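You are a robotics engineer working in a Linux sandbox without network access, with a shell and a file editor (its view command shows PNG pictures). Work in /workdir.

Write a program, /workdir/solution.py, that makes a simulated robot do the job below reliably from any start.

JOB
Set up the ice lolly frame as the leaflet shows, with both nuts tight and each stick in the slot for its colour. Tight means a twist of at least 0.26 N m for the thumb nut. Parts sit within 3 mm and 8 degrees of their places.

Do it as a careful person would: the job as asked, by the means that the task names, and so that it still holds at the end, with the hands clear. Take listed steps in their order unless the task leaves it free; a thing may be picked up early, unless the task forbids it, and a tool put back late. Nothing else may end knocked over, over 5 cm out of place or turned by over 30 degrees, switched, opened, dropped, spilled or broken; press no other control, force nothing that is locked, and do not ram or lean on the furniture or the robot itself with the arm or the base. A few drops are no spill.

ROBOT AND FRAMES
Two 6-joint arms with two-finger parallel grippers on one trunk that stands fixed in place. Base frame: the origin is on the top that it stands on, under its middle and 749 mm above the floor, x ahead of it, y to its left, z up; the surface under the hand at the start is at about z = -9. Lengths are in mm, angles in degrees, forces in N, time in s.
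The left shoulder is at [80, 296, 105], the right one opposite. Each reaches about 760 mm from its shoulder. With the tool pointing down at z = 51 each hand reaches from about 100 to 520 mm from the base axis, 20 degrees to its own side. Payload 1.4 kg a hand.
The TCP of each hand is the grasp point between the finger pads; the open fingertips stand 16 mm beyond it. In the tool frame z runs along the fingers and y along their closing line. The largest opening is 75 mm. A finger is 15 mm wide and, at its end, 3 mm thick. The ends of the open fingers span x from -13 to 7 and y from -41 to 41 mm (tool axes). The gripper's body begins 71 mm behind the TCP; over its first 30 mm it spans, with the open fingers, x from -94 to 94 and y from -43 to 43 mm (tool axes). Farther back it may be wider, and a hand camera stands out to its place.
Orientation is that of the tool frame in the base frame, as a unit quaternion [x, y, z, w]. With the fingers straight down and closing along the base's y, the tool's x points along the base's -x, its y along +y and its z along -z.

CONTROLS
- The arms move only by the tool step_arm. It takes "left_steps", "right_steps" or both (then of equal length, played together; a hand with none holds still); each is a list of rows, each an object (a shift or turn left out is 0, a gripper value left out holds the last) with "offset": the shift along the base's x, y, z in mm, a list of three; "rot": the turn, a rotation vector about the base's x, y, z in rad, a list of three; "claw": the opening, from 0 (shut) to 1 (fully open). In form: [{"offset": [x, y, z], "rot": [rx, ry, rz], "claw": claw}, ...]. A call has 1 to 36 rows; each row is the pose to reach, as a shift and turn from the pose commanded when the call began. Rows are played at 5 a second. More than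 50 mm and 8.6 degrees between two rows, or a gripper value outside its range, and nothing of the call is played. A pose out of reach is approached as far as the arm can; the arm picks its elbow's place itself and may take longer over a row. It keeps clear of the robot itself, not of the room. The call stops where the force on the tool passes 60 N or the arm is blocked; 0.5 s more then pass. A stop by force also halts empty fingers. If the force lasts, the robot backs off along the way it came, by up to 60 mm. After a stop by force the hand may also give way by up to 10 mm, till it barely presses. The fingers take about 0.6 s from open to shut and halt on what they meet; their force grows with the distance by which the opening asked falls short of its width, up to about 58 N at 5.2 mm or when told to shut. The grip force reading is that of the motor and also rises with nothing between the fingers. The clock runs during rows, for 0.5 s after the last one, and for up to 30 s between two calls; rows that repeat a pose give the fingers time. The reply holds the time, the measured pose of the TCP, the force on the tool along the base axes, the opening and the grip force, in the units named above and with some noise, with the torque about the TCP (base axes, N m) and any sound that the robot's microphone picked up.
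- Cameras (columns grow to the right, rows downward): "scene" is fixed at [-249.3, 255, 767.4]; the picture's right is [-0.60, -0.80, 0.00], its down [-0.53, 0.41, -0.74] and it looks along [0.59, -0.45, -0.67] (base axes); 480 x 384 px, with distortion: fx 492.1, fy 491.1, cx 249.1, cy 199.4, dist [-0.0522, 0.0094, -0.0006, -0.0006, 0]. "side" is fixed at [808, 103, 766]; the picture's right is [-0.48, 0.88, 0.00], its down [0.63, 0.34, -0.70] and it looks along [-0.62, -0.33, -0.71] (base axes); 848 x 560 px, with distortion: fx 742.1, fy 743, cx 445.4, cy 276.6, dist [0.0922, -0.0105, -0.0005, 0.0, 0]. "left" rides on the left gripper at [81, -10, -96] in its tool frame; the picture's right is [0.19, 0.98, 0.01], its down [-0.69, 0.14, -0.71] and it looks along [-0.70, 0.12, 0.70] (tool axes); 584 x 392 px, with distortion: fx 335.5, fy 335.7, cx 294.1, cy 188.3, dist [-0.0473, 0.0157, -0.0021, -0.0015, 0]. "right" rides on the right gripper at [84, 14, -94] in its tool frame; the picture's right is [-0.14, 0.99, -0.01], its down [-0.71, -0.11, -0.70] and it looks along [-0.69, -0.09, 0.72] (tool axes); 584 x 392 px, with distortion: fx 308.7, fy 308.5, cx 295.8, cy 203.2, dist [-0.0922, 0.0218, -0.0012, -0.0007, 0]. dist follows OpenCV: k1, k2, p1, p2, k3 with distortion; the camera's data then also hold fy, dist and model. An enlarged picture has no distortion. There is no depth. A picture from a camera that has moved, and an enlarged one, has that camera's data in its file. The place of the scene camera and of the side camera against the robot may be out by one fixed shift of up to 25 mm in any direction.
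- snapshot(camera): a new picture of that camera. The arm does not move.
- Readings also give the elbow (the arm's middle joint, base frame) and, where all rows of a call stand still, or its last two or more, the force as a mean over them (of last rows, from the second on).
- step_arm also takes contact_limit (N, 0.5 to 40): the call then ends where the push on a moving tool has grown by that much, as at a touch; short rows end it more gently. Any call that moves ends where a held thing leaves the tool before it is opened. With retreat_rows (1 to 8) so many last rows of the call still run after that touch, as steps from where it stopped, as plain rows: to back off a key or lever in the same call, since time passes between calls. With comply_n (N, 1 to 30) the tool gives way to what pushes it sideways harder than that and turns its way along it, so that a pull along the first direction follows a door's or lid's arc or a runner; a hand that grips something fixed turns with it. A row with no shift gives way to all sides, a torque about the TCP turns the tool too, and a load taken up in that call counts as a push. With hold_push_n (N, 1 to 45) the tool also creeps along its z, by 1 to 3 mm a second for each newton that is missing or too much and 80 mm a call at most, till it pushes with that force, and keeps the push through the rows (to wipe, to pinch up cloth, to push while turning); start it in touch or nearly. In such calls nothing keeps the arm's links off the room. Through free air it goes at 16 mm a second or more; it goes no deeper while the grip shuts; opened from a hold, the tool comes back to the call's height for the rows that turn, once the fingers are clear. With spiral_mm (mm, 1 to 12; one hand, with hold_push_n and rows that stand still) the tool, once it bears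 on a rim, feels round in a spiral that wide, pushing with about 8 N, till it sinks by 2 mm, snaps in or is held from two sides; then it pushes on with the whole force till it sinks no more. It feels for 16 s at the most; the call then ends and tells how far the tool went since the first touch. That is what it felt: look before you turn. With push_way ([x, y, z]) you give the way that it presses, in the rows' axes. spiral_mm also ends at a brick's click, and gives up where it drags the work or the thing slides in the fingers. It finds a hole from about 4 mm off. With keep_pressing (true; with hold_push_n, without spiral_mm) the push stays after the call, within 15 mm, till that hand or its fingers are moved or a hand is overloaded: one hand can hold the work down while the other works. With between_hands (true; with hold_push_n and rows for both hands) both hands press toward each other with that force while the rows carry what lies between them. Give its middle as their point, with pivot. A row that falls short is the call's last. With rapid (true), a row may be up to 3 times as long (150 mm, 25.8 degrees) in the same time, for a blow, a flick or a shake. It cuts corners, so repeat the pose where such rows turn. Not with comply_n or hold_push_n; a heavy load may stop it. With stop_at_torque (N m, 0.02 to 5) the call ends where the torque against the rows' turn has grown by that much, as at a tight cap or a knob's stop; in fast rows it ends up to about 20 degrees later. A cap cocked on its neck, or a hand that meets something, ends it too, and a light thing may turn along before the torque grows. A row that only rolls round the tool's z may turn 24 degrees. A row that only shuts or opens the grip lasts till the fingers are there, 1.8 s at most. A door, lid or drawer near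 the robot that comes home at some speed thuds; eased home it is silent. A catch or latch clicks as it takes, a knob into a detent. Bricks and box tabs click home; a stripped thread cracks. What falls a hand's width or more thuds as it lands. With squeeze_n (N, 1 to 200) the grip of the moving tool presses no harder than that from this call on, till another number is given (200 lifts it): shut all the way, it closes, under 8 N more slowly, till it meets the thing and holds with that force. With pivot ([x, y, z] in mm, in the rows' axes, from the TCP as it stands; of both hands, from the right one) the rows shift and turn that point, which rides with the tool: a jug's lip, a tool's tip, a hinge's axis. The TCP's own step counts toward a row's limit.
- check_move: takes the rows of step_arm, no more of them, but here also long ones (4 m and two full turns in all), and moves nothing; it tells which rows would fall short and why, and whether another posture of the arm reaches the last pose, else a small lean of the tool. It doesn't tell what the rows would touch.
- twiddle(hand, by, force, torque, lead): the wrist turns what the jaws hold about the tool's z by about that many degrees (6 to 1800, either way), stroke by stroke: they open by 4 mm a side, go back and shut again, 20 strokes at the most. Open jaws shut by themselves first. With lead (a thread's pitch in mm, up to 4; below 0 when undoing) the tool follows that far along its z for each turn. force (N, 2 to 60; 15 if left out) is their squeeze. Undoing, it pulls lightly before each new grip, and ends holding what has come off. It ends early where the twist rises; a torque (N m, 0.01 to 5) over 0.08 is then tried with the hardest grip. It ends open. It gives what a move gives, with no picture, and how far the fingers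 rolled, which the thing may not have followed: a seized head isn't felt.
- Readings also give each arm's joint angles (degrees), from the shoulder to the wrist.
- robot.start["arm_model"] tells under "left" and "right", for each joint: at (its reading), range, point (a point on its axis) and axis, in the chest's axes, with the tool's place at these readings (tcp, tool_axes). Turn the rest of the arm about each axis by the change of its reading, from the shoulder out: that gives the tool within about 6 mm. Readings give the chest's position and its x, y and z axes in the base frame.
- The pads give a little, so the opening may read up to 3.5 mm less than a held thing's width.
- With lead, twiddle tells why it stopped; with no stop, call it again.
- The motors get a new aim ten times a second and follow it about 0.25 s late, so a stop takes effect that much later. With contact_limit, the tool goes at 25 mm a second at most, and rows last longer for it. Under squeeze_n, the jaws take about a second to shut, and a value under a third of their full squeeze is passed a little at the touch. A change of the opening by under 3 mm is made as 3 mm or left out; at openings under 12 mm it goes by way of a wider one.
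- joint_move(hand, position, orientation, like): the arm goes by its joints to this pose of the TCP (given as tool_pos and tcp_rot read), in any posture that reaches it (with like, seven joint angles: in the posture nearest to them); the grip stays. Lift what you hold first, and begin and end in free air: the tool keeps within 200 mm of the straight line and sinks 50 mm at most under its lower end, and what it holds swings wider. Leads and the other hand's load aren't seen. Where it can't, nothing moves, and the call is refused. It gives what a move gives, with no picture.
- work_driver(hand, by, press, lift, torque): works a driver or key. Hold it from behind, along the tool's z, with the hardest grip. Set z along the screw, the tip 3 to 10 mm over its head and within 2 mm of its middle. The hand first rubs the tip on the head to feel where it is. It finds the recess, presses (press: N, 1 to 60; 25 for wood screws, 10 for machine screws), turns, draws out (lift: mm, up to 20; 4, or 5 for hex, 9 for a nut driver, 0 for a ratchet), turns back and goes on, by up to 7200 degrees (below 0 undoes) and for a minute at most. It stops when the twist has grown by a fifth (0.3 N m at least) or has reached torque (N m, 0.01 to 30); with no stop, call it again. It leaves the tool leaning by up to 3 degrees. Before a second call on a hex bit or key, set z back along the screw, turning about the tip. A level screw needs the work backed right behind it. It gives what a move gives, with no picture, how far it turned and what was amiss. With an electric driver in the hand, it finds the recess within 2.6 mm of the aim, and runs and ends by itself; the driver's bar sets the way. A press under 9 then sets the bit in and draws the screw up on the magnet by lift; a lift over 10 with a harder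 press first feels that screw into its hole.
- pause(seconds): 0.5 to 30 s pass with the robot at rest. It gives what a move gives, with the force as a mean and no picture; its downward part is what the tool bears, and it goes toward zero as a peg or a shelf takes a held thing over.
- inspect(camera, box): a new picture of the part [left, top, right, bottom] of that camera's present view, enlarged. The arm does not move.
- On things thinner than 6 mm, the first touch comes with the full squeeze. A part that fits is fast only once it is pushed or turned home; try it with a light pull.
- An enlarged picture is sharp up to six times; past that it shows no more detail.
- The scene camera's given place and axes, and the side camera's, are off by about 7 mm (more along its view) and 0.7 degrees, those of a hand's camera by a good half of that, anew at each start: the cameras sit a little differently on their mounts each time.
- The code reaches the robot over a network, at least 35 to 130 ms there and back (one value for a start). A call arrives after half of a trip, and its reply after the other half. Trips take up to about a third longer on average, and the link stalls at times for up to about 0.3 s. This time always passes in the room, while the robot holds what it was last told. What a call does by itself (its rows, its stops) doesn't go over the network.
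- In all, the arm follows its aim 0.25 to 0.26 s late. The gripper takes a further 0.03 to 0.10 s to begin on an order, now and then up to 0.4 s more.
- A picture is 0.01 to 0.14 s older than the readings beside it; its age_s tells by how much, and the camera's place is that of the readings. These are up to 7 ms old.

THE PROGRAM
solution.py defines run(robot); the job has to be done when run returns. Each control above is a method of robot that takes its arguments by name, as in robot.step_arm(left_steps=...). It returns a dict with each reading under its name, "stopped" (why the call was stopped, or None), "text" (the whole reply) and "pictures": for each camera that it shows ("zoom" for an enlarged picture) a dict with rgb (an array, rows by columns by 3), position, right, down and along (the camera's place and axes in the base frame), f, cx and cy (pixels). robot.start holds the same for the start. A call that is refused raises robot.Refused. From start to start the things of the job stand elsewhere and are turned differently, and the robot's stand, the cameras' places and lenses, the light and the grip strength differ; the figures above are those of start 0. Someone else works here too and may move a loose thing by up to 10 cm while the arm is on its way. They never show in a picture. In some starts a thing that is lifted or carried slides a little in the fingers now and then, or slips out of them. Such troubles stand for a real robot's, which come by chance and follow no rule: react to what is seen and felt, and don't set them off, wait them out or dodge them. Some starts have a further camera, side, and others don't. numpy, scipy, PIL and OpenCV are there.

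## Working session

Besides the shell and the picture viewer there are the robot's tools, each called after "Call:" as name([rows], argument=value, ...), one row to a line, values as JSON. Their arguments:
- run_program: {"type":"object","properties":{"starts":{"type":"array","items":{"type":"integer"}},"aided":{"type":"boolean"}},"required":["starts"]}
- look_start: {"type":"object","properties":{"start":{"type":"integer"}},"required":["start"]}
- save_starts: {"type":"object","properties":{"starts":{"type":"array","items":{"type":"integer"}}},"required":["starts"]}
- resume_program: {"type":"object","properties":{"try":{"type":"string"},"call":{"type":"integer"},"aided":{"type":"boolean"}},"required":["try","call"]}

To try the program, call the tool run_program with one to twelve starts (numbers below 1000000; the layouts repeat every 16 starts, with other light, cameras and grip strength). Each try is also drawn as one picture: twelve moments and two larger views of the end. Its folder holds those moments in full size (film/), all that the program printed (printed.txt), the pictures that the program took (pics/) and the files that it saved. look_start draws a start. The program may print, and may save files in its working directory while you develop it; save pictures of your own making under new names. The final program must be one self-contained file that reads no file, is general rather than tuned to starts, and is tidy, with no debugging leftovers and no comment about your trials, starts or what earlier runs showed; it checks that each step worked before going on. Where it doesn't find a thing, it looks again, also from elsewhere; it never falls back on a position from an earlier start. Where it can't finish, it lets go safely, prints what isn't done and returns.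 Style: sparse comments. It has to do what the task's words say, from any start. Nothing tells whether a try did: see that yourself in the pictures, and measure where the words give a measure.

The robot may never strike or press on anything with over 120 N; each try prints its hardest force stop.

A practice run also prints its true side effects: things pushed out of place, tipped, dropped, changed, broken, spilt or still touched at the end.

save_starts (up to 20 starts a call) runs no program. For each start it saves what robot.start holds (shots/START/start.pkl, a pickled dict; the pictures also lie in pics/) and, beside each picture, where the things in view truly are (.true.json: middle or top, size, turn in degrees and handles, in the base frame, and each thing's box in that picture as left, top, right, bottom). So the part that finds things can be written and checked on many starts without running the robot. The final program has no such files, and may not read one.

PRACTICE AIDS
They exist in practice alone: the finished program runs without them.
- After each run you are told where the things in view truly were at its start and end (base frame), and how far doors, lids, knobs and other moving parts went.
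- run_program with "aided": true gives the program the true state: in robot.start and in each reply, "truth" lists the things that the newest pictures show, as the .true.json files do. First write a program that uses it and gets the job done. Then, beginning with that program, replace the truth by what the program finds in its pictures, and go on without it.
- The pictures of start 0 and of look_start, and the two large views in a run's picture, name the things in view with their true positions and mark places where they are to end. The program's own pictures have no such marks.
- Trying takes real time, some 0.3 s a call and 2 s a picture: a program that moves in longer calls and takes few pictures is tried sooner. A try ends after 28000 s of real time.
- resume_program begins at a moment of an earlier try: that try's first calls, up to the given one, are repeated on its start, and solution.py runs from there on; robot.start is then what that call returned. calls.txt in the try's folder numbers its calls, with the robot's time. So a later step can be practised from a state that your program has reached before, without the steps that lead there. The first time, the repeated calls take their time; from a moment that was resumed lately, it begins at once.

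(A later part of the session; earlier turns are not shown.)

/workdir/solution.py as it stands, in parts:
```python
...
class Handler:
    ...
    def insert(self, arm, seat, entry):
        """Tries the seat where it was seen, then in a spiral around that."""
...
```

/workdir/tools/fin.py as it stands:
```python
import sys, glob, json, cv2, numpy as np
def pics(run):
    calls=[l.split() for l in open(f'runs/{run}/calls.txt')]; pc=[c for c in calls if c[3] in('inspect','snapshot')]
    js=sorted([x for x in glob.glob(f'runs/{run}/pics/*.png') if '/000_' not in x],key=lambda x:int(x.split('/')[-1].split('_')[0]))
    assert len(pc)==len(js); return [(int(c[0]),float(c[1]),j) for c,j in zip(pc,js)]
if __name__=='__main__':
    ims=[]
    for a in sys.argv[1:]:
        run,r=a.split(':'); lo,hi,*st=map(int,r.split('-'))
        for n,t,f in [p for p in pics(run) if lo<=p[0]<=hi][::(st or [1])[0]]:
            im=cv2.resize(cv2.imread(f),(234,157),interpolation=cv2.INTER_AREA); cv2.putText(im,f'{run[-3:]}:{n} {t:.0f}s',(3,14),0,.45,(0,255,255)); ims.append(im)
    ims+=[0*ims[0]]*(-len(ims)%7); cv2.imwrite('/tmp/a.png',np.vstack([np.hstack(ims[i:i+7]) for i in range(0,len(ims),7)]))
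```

View /tmp/a225_1.png

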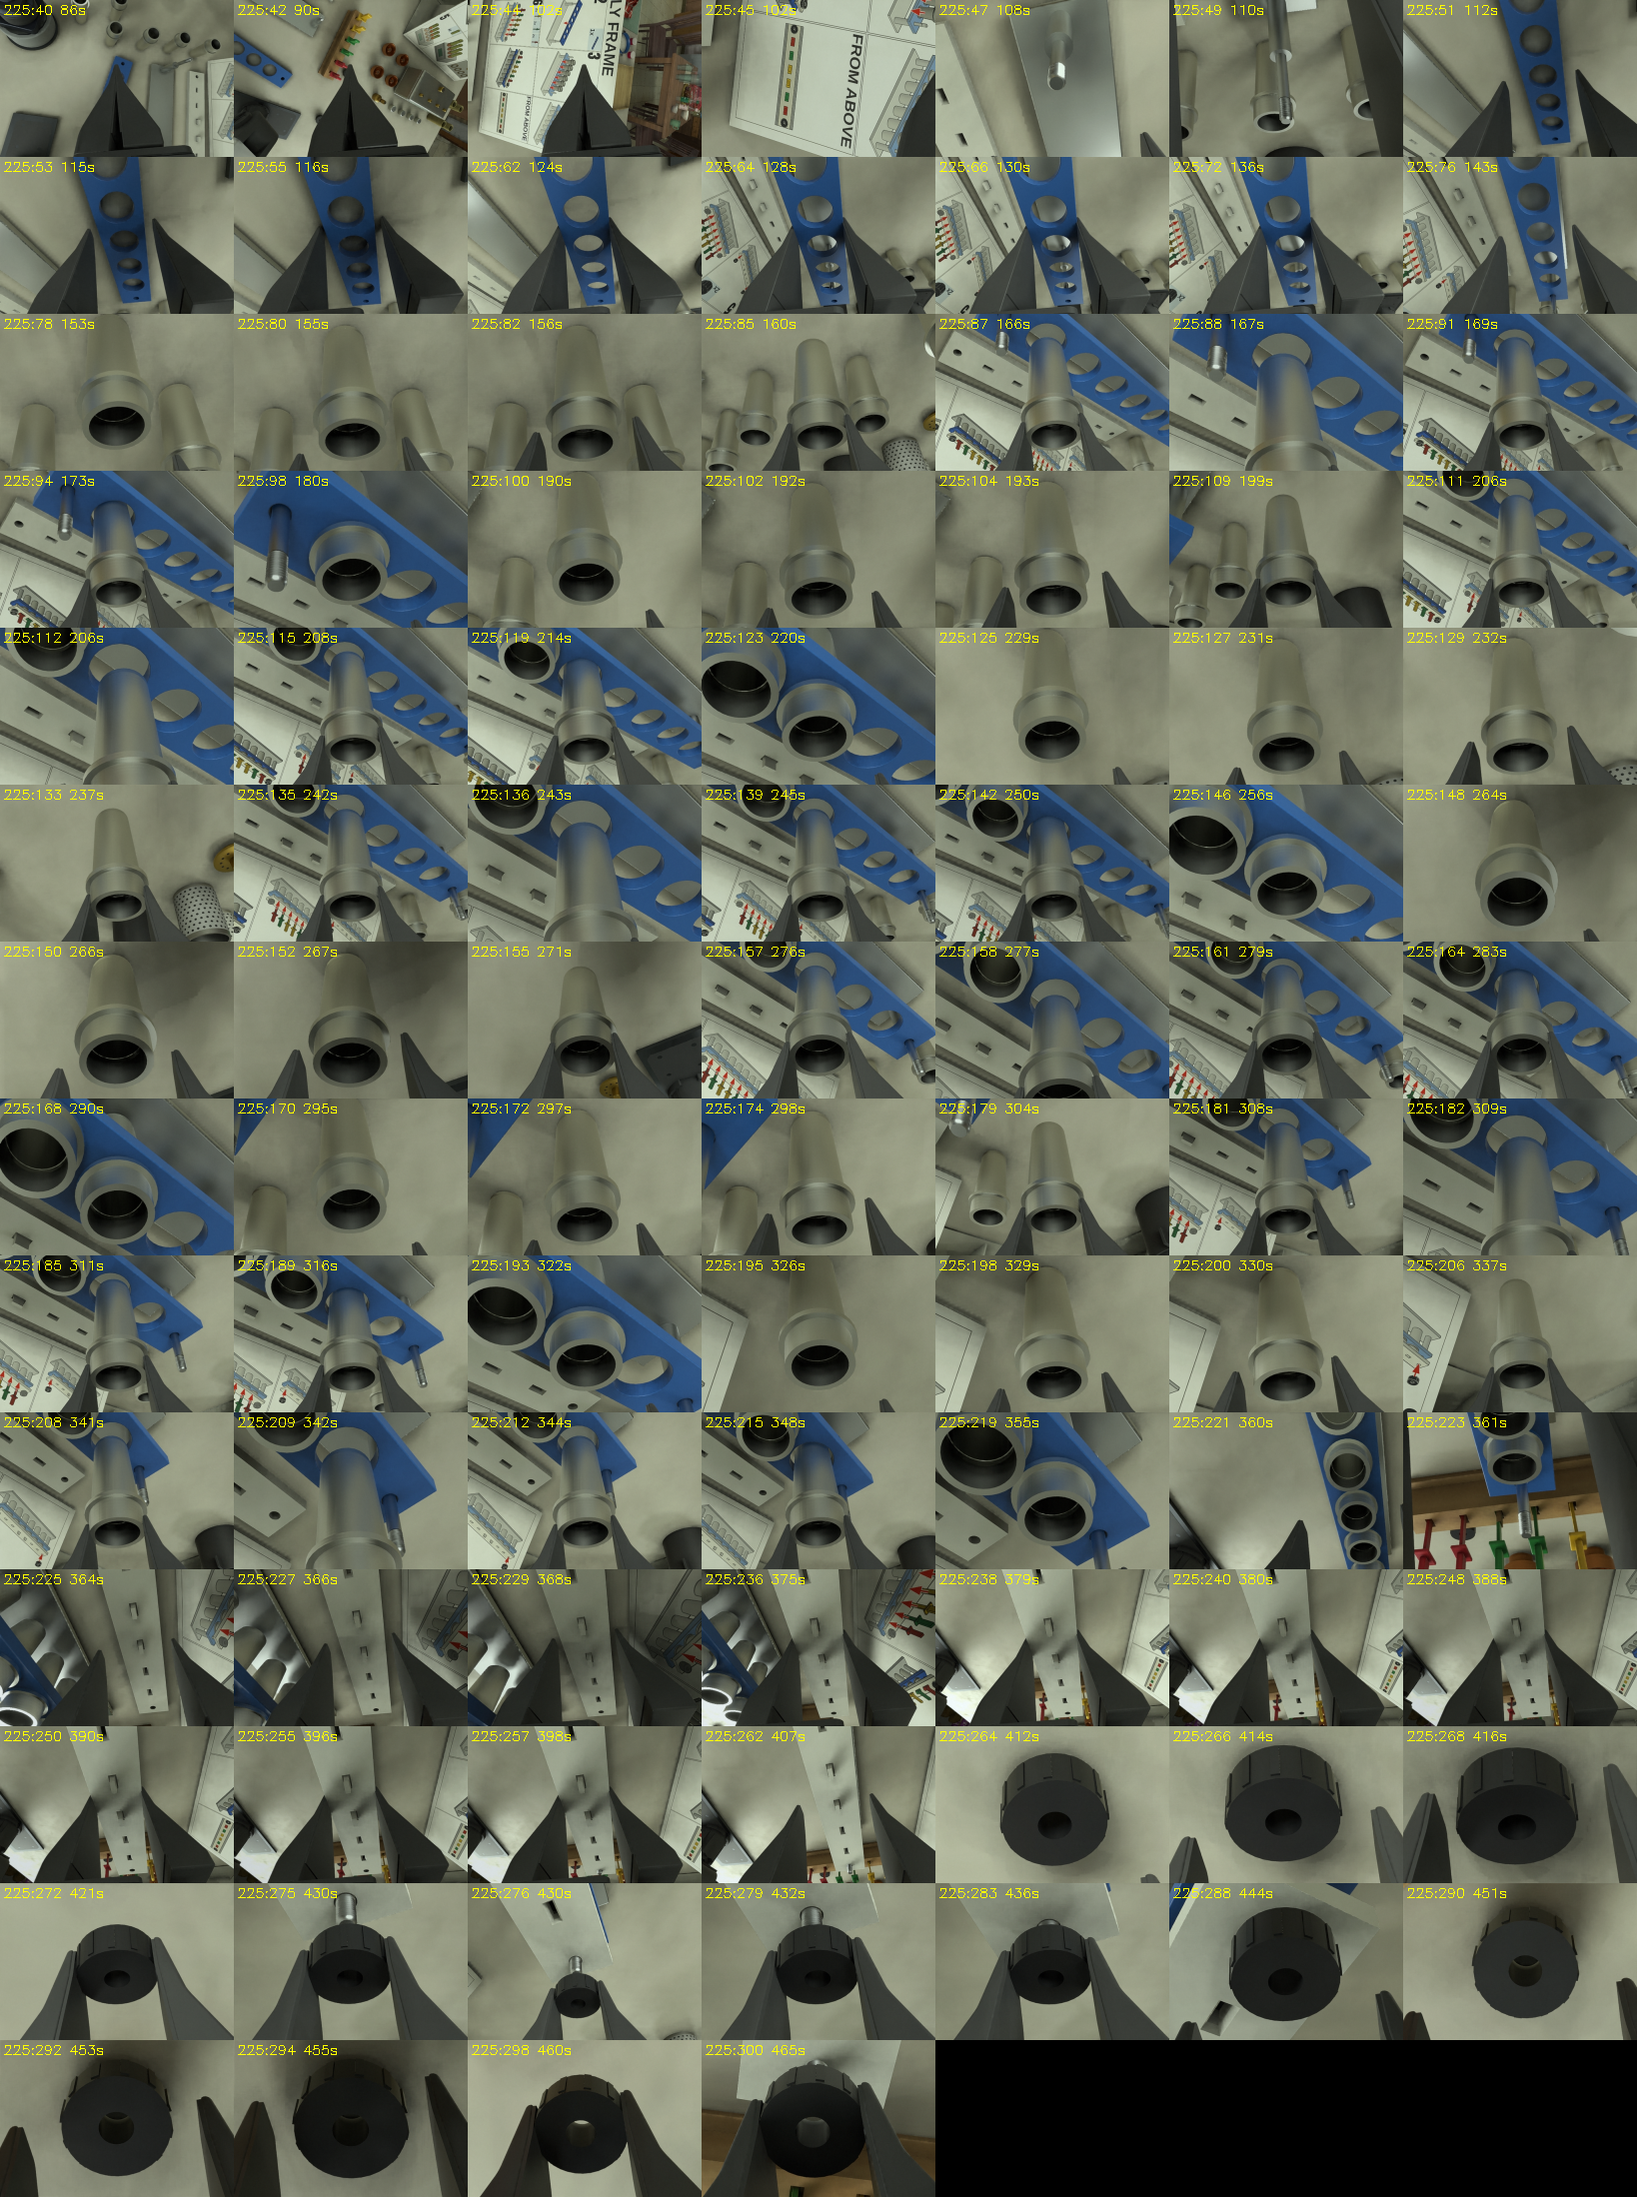

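View /tmp/a225_2.png

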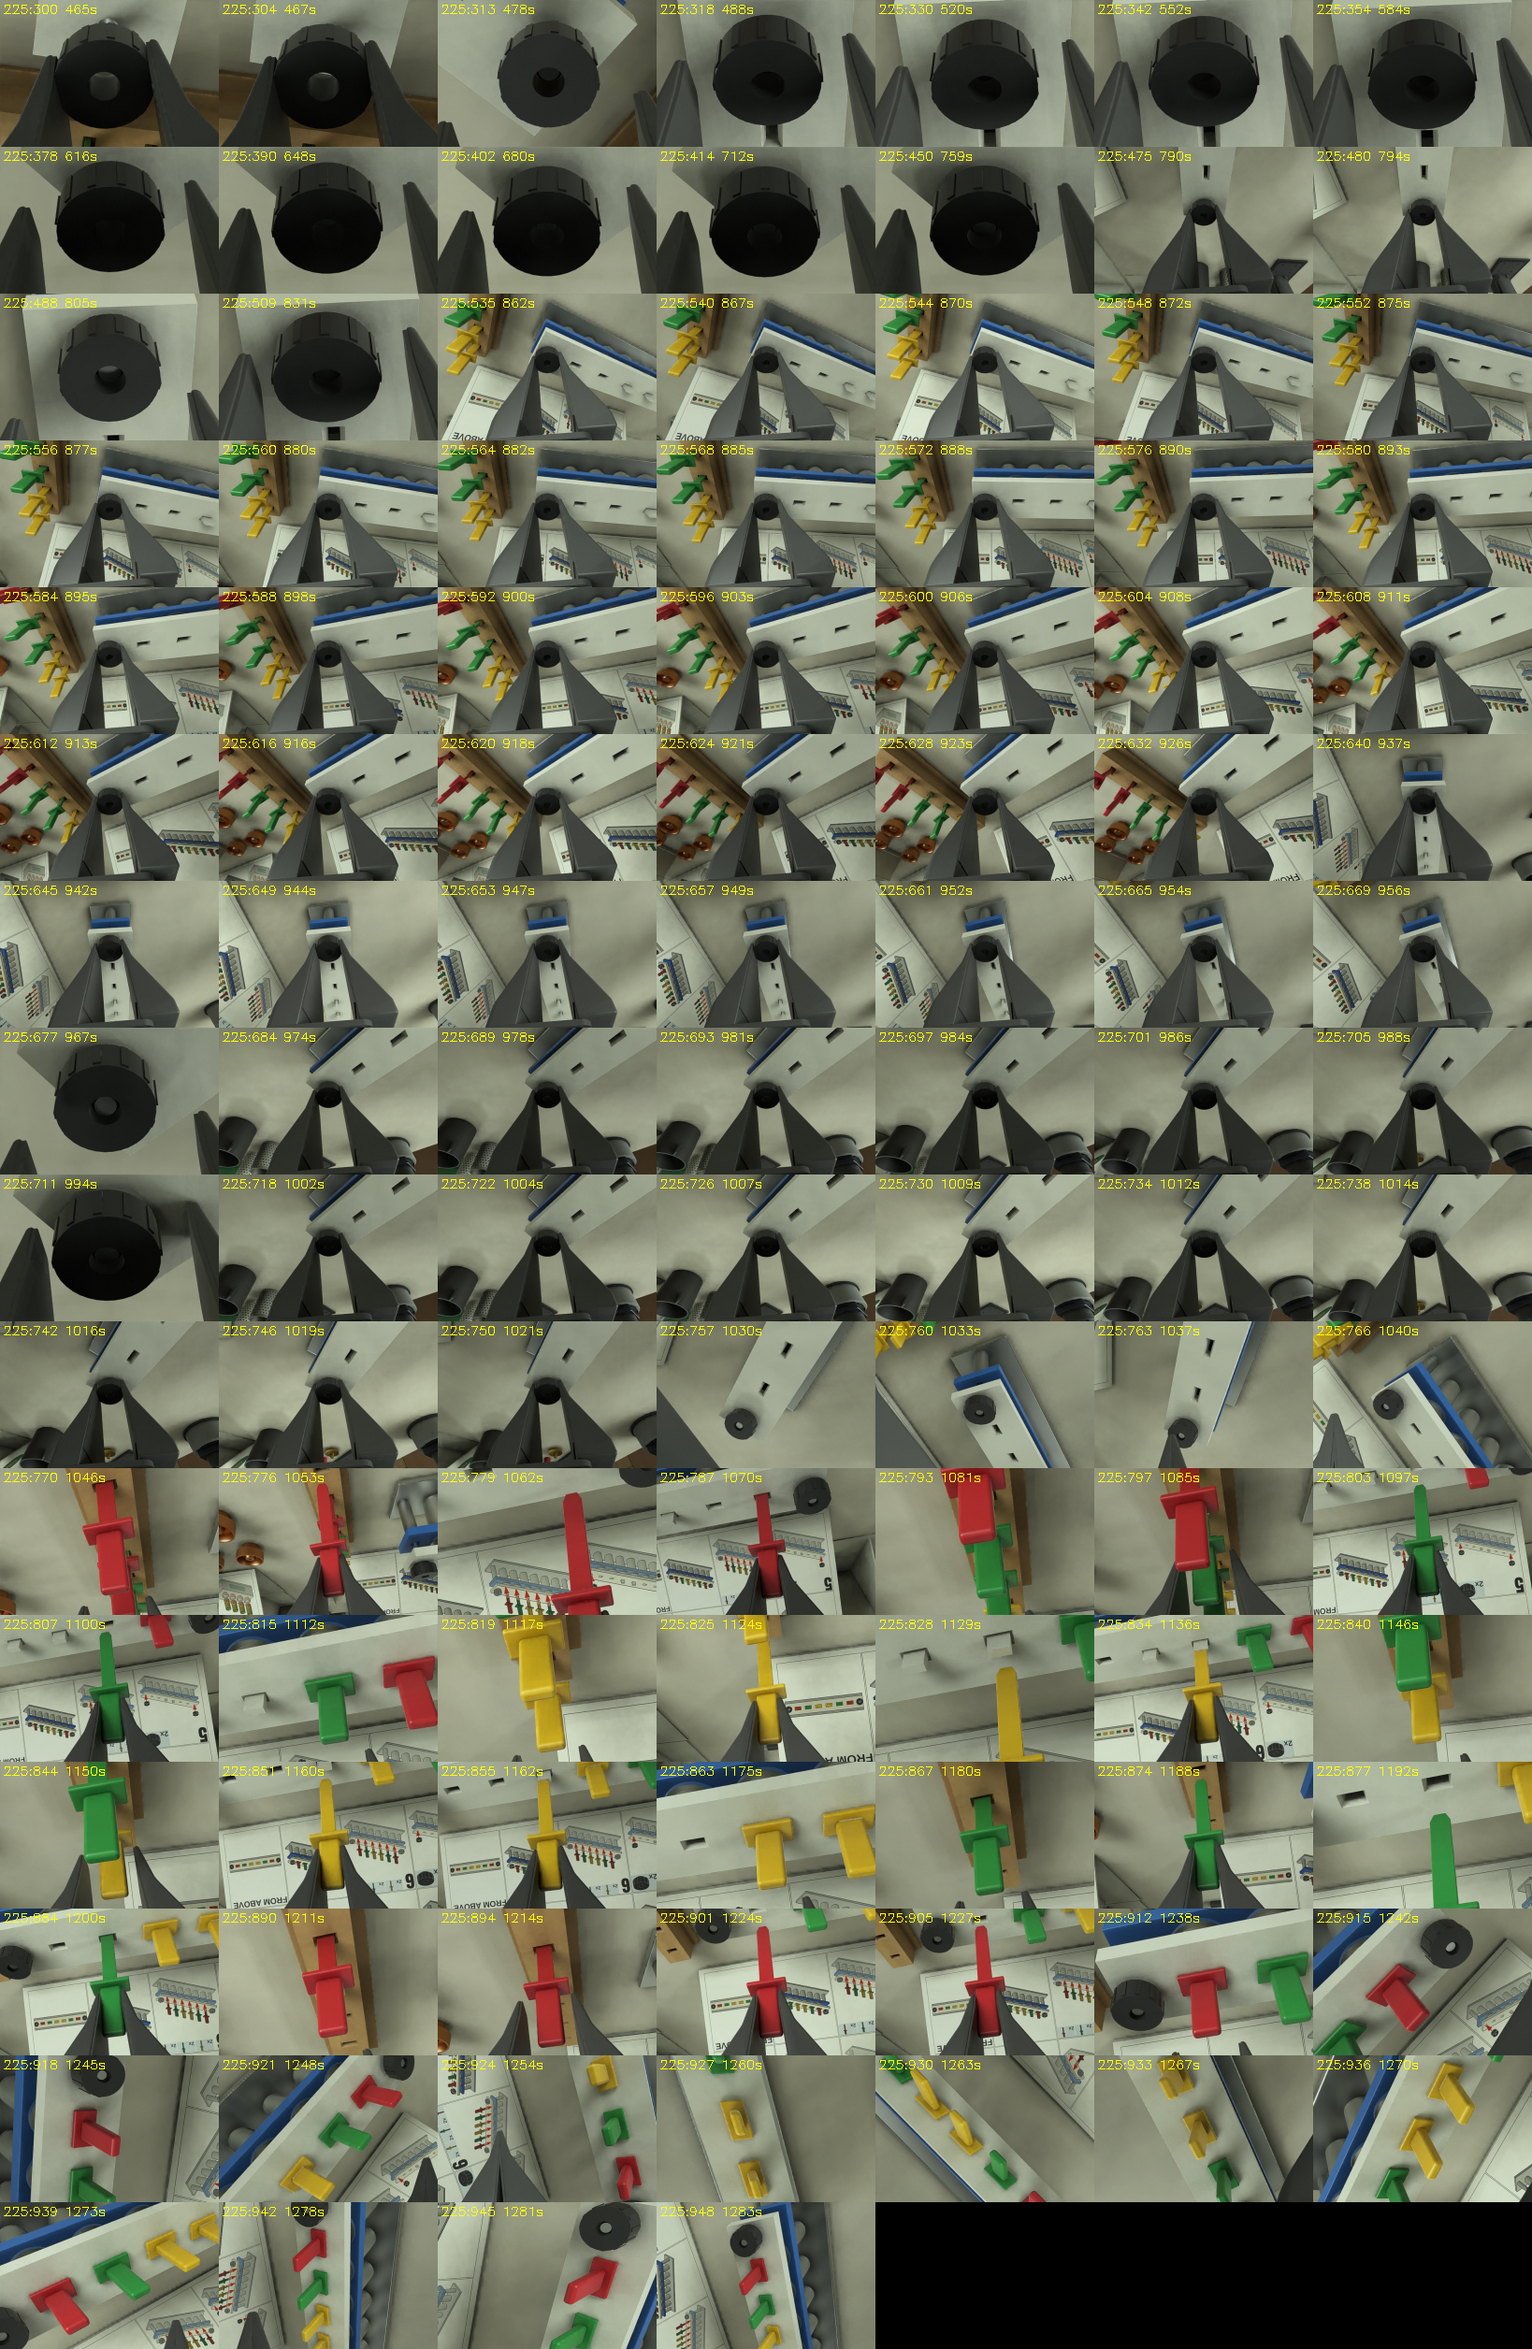

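```bash
cd /workdir && export OMP_NUM_THREADS=1; cmp solution.py /tmp/final_v2.py && echo SAME
python3 - <<'E'
import sys,cv2,numpy as np
sys.path.insert(0,'tools')
from fin import pics
for r in ('223','224'):
    ims=[]
    for n,t,f in [p for p in pics('062_start'+r) if p[0]>44][::3]:
        im=cv2.resize(cv2.imread(f),(146,98),interpolation=cv2.INTER_AREA); cv2.putText(im,f'{n} {t:.0f}s',(2,11),0,.38,(0,255,255)); ims.append(im)
    ims+=[0*ims[0]]*(-len(ims)%9); cv2.imwrite(f'/tmp/m{r}.jpg',np.vstack([np.hstack(ims[i:i+9]) for i in range(0,len(ims),9)]),[1,85])
E
sed -n '/    def screw/,/^class /p' solution.py | head -90; grep -n -A4 "^TURNS" solution.py
```

```text
SAME
    def screw(self, arm, nut, torque, short):
        """Runs a nut down, stroke by stroke, till it takes the torque or is only that far short of the cover."""
        _, span, grasp = self.stroke(arm, nut)
        if span < 50:
            raise Trouble("the nut cannot be turned where it stands")

        def turned():
            return (20 - heading((arm.pose @ inv(grasp))[:3, 0])) % 360 - 20

        grasps = spin(-np.arange(0, span, 10)) @ grasp
        best = self.rate(arm, nut, frame(nut.pose[:3, 3]) @ grasps, 25).argmax()
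        self.go(arm, frame(nut.pose[:3, 3] + (0, 0, 25)) @ grasps[best], self.opening(nut))
        self.sight_nut(arm, nut, 3)
        arm.approach(frame(nut.pose[:3, 3]) @ grasps[best])
        enough, push = min(torque, LEAST_TORQUE + 0.04), 20 if torque > LEAST_TORQUE else 3
        for _ in range(3600 // (span - 15)):
            self.wind(arm, nut.pose[:3, 3], -turned())
            self.sight_nut(arm, nut, 1.5)
            centre, gap = nut.pose[:3, 3], nut.seat[2, 3] - COVER_TOP * self.world.scale
            arm.glide(frame(centre) @ grasp)
            arm.jaws(0, 20)
            if arm.width < 0.8 * GRIPS["nut"].width:
                raise Lost(nut.base)
            stiff = nut.stiff or self.run_down(arm, centre, span - 15, gap < 2.2)
            reached, gave = self.tighten(arm, nut, torque, push, span - turned()) if stiff else (0, None)
            tight, lead = reached > (enough if gave else torque), turned() / 360 * PITCH
            nut.pose, nut.stiff = nut.pose @ up(-lead), gap < 2.2 and (reached > STIFF or bool(gave))
            if gave:
                enough = max(enough - 0.02, min(torque, LEAST_TORQUE))
                push = np.clip(push + (9 if gave is nut.base else -8), 3, 38)
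            if jammed := tight and gap > 3.5:
                self.back_off(arm, nut, 200, turned(), span)
            arm.jaws(self.opening(nut))
            if (tight and not jammed) or gap - lead < short:
                self.wind(arm, centre, 10 * best - turned())
                return self.lift(arm, 30)
        raise Trouble("the nut does not get tight")

    def sight_nut(self, arm, nut, spread):
        """Corrects a nut's height on its post, and the stand's place by it."""
        stand, before = nut.base, nut.pose
        quality = self.world.fit([arm.look(self.world.corners(nut))], nut, on_table(spread, 0.01, 0.7))
        shift = frame((nut.pose - before)[:3, 3] * (1, 1, 0))
        if quality < SEEN:
            nut.pose = before
            raise Lost(stand)
        nut.pose = inv(shift) @ nut.pose
        stand.pose = shift @ stand.pose


# ---------------------------------------------------------------- the job

# A part, its seat on the stand, and the height at which it enters that seat.
Step = namedtuple("Step", "kind colour x z entry")
Turn = namedtuple("Turn", "side torque short", defaults=[-np.inf])
# Torques in N m as read. One nut alone would tip the cover over the outer mould, so both get down before either is tight.
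TURNS = [Turn("right", 0.19, short=1.8), Turn("left", 0.19), Turn("right", 0.52), Turn("left", 0.52)]
ATTEMPTS = 8
# Merits of a way to take a part, below which it is worth sliding it or laying it down elsewhere first.
HANDY, AWKWARD = 0.2, 0.05


def steps(colours):
    """The sticks come twice: when all are in, each is looked at once more."""
    return [Step("rack", None, 0, RACK_Z, POST_TOP),
            *[Step("mould", None, x, MOULD_Z, RACK_Z + 10) for x in PLACES[::-1]],
            Step("cover", None, 0, COVER_Z, POST_TOP),
            *[Step("nut", None, x, NUT_Z, POST_TOP) for x in (-POST_X, POST_X)],
            *TURNS,
            *[Step("stick", colour, x, STICK_Z, COVER_TOP) for colour, x in zip(colours, PLACES)] * 2]


class Job:
1809:TURNS = [Turn("right", 0.19, short=1.8), Turn("left", 0.19), Turn("right", 0.52), Turn("left", 0.52)]
1810-ATTEMPTS = 8
1811-# Merits of a way to take a part, below which it is worth sliding it or laying it down elsewhere first.
1812-HANDY, AWKWARD = 0.2, 0.05
1813-
```

View /tmp/m223.jpg

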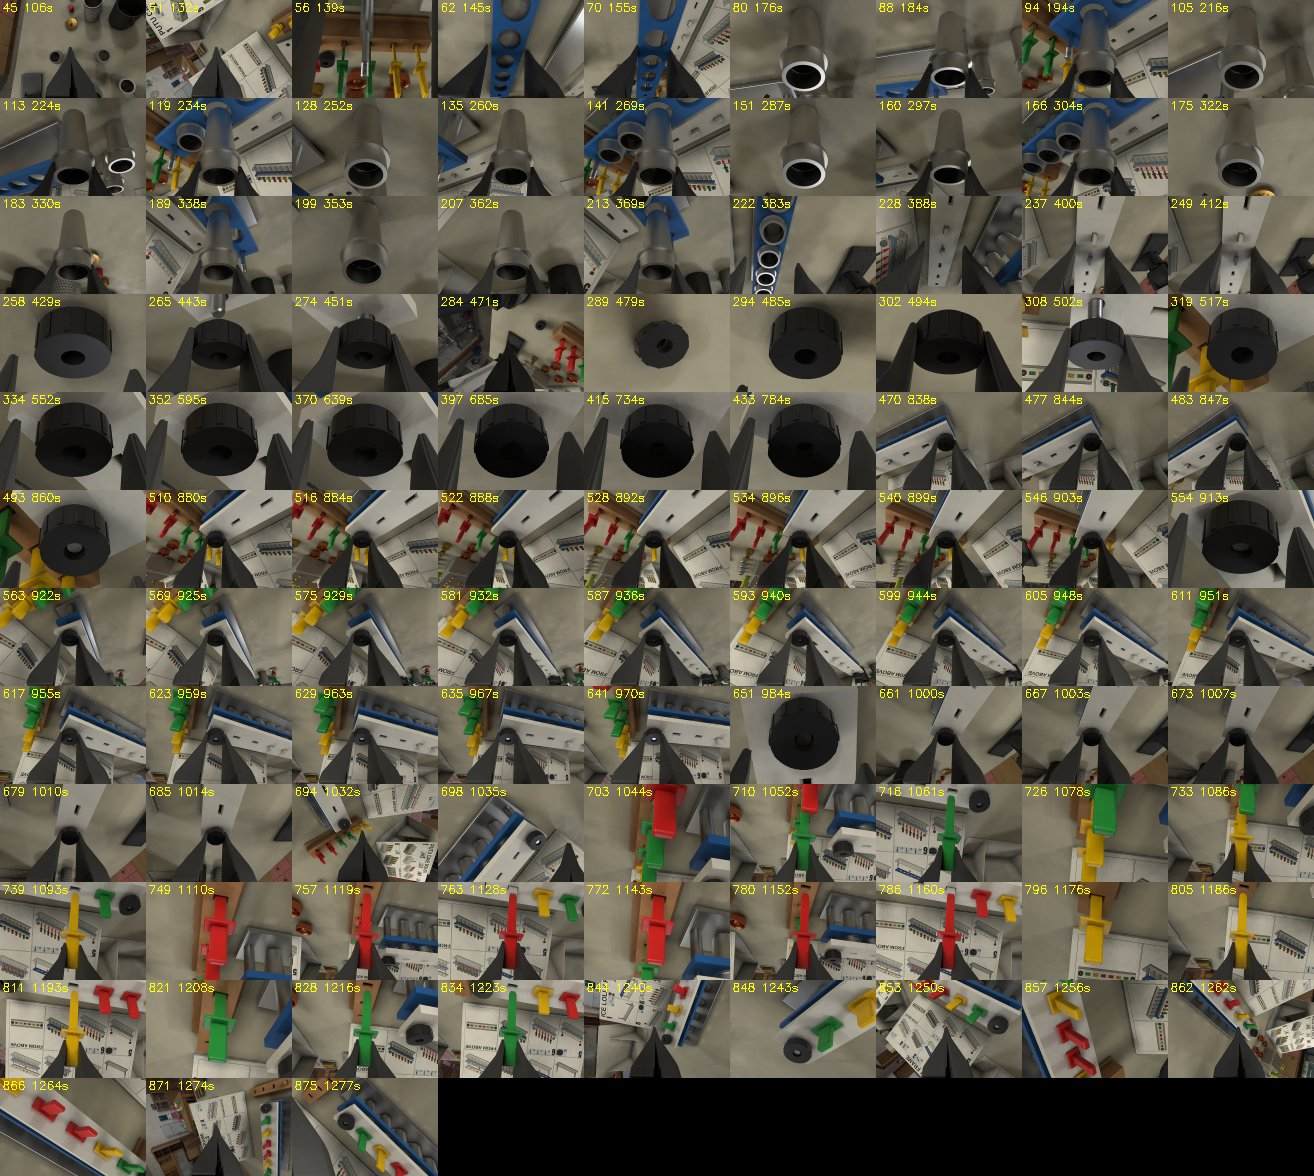

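View /tmp/m224.jpg

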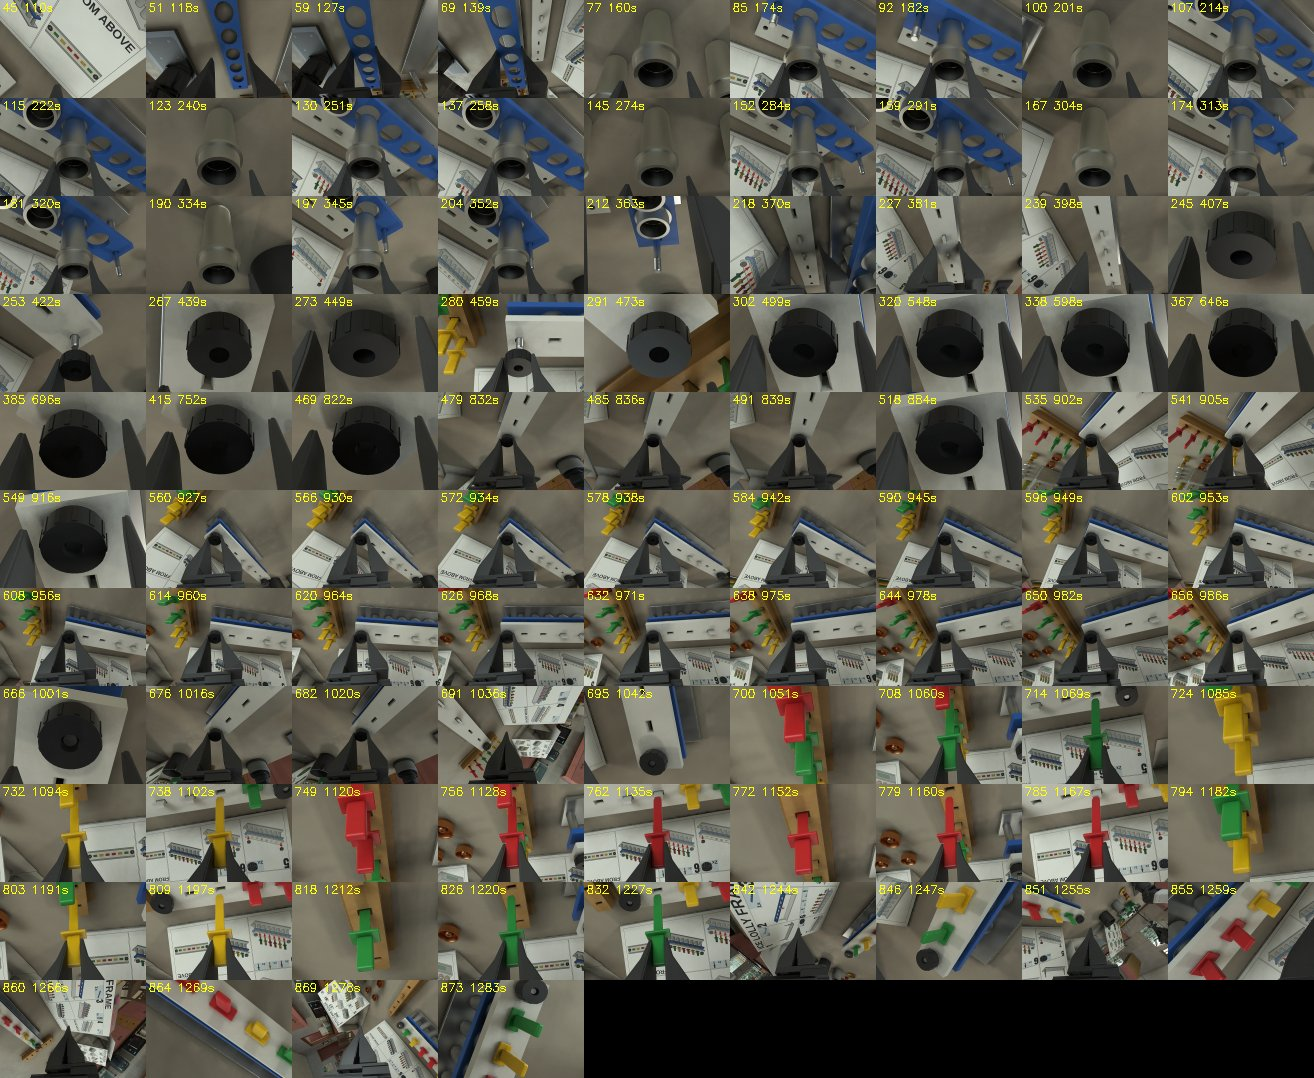

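```bash
cd /workdir && export OMP_NUM_THREADS=1; python3 tools/fin.py 062_start223:278-296; sed -n 278,296p runs/062_start223/calls.txt | tr '\n' ';'; cmp solution.py runs/062_start223/solution.py && echo SAME
```

```text
278 458.6 s step_arm;279 458.6 s inspect;280 466.4 s step_arm;281 466.6 s inspect;282 468.8 s step_arm;283 471.1 s step_arm;284 471.1 s inspect;285 475.4 s step_arm;286 475.4 s inspect;287 478.7 s step_arm;288 478.7 s inspect;289 478.8 s inspect;290 481.1 s step_arm;291 481.1 s inspect;292 481.2 s inspect;293 485.2 s step_arm;294 485.3 s inspect;295 486.9 s step_arm;296 486.9 s inspect;SAME
```

View /tmp/a.png

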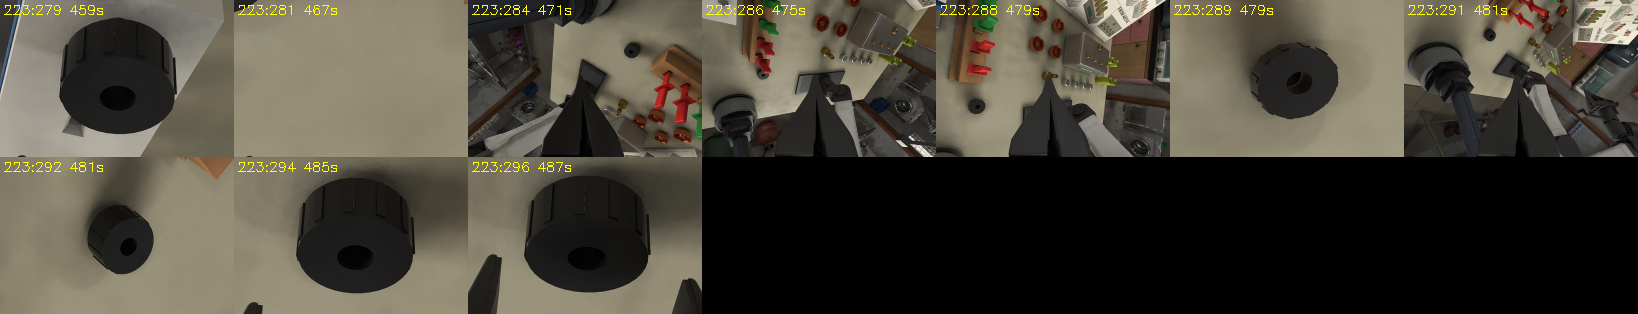

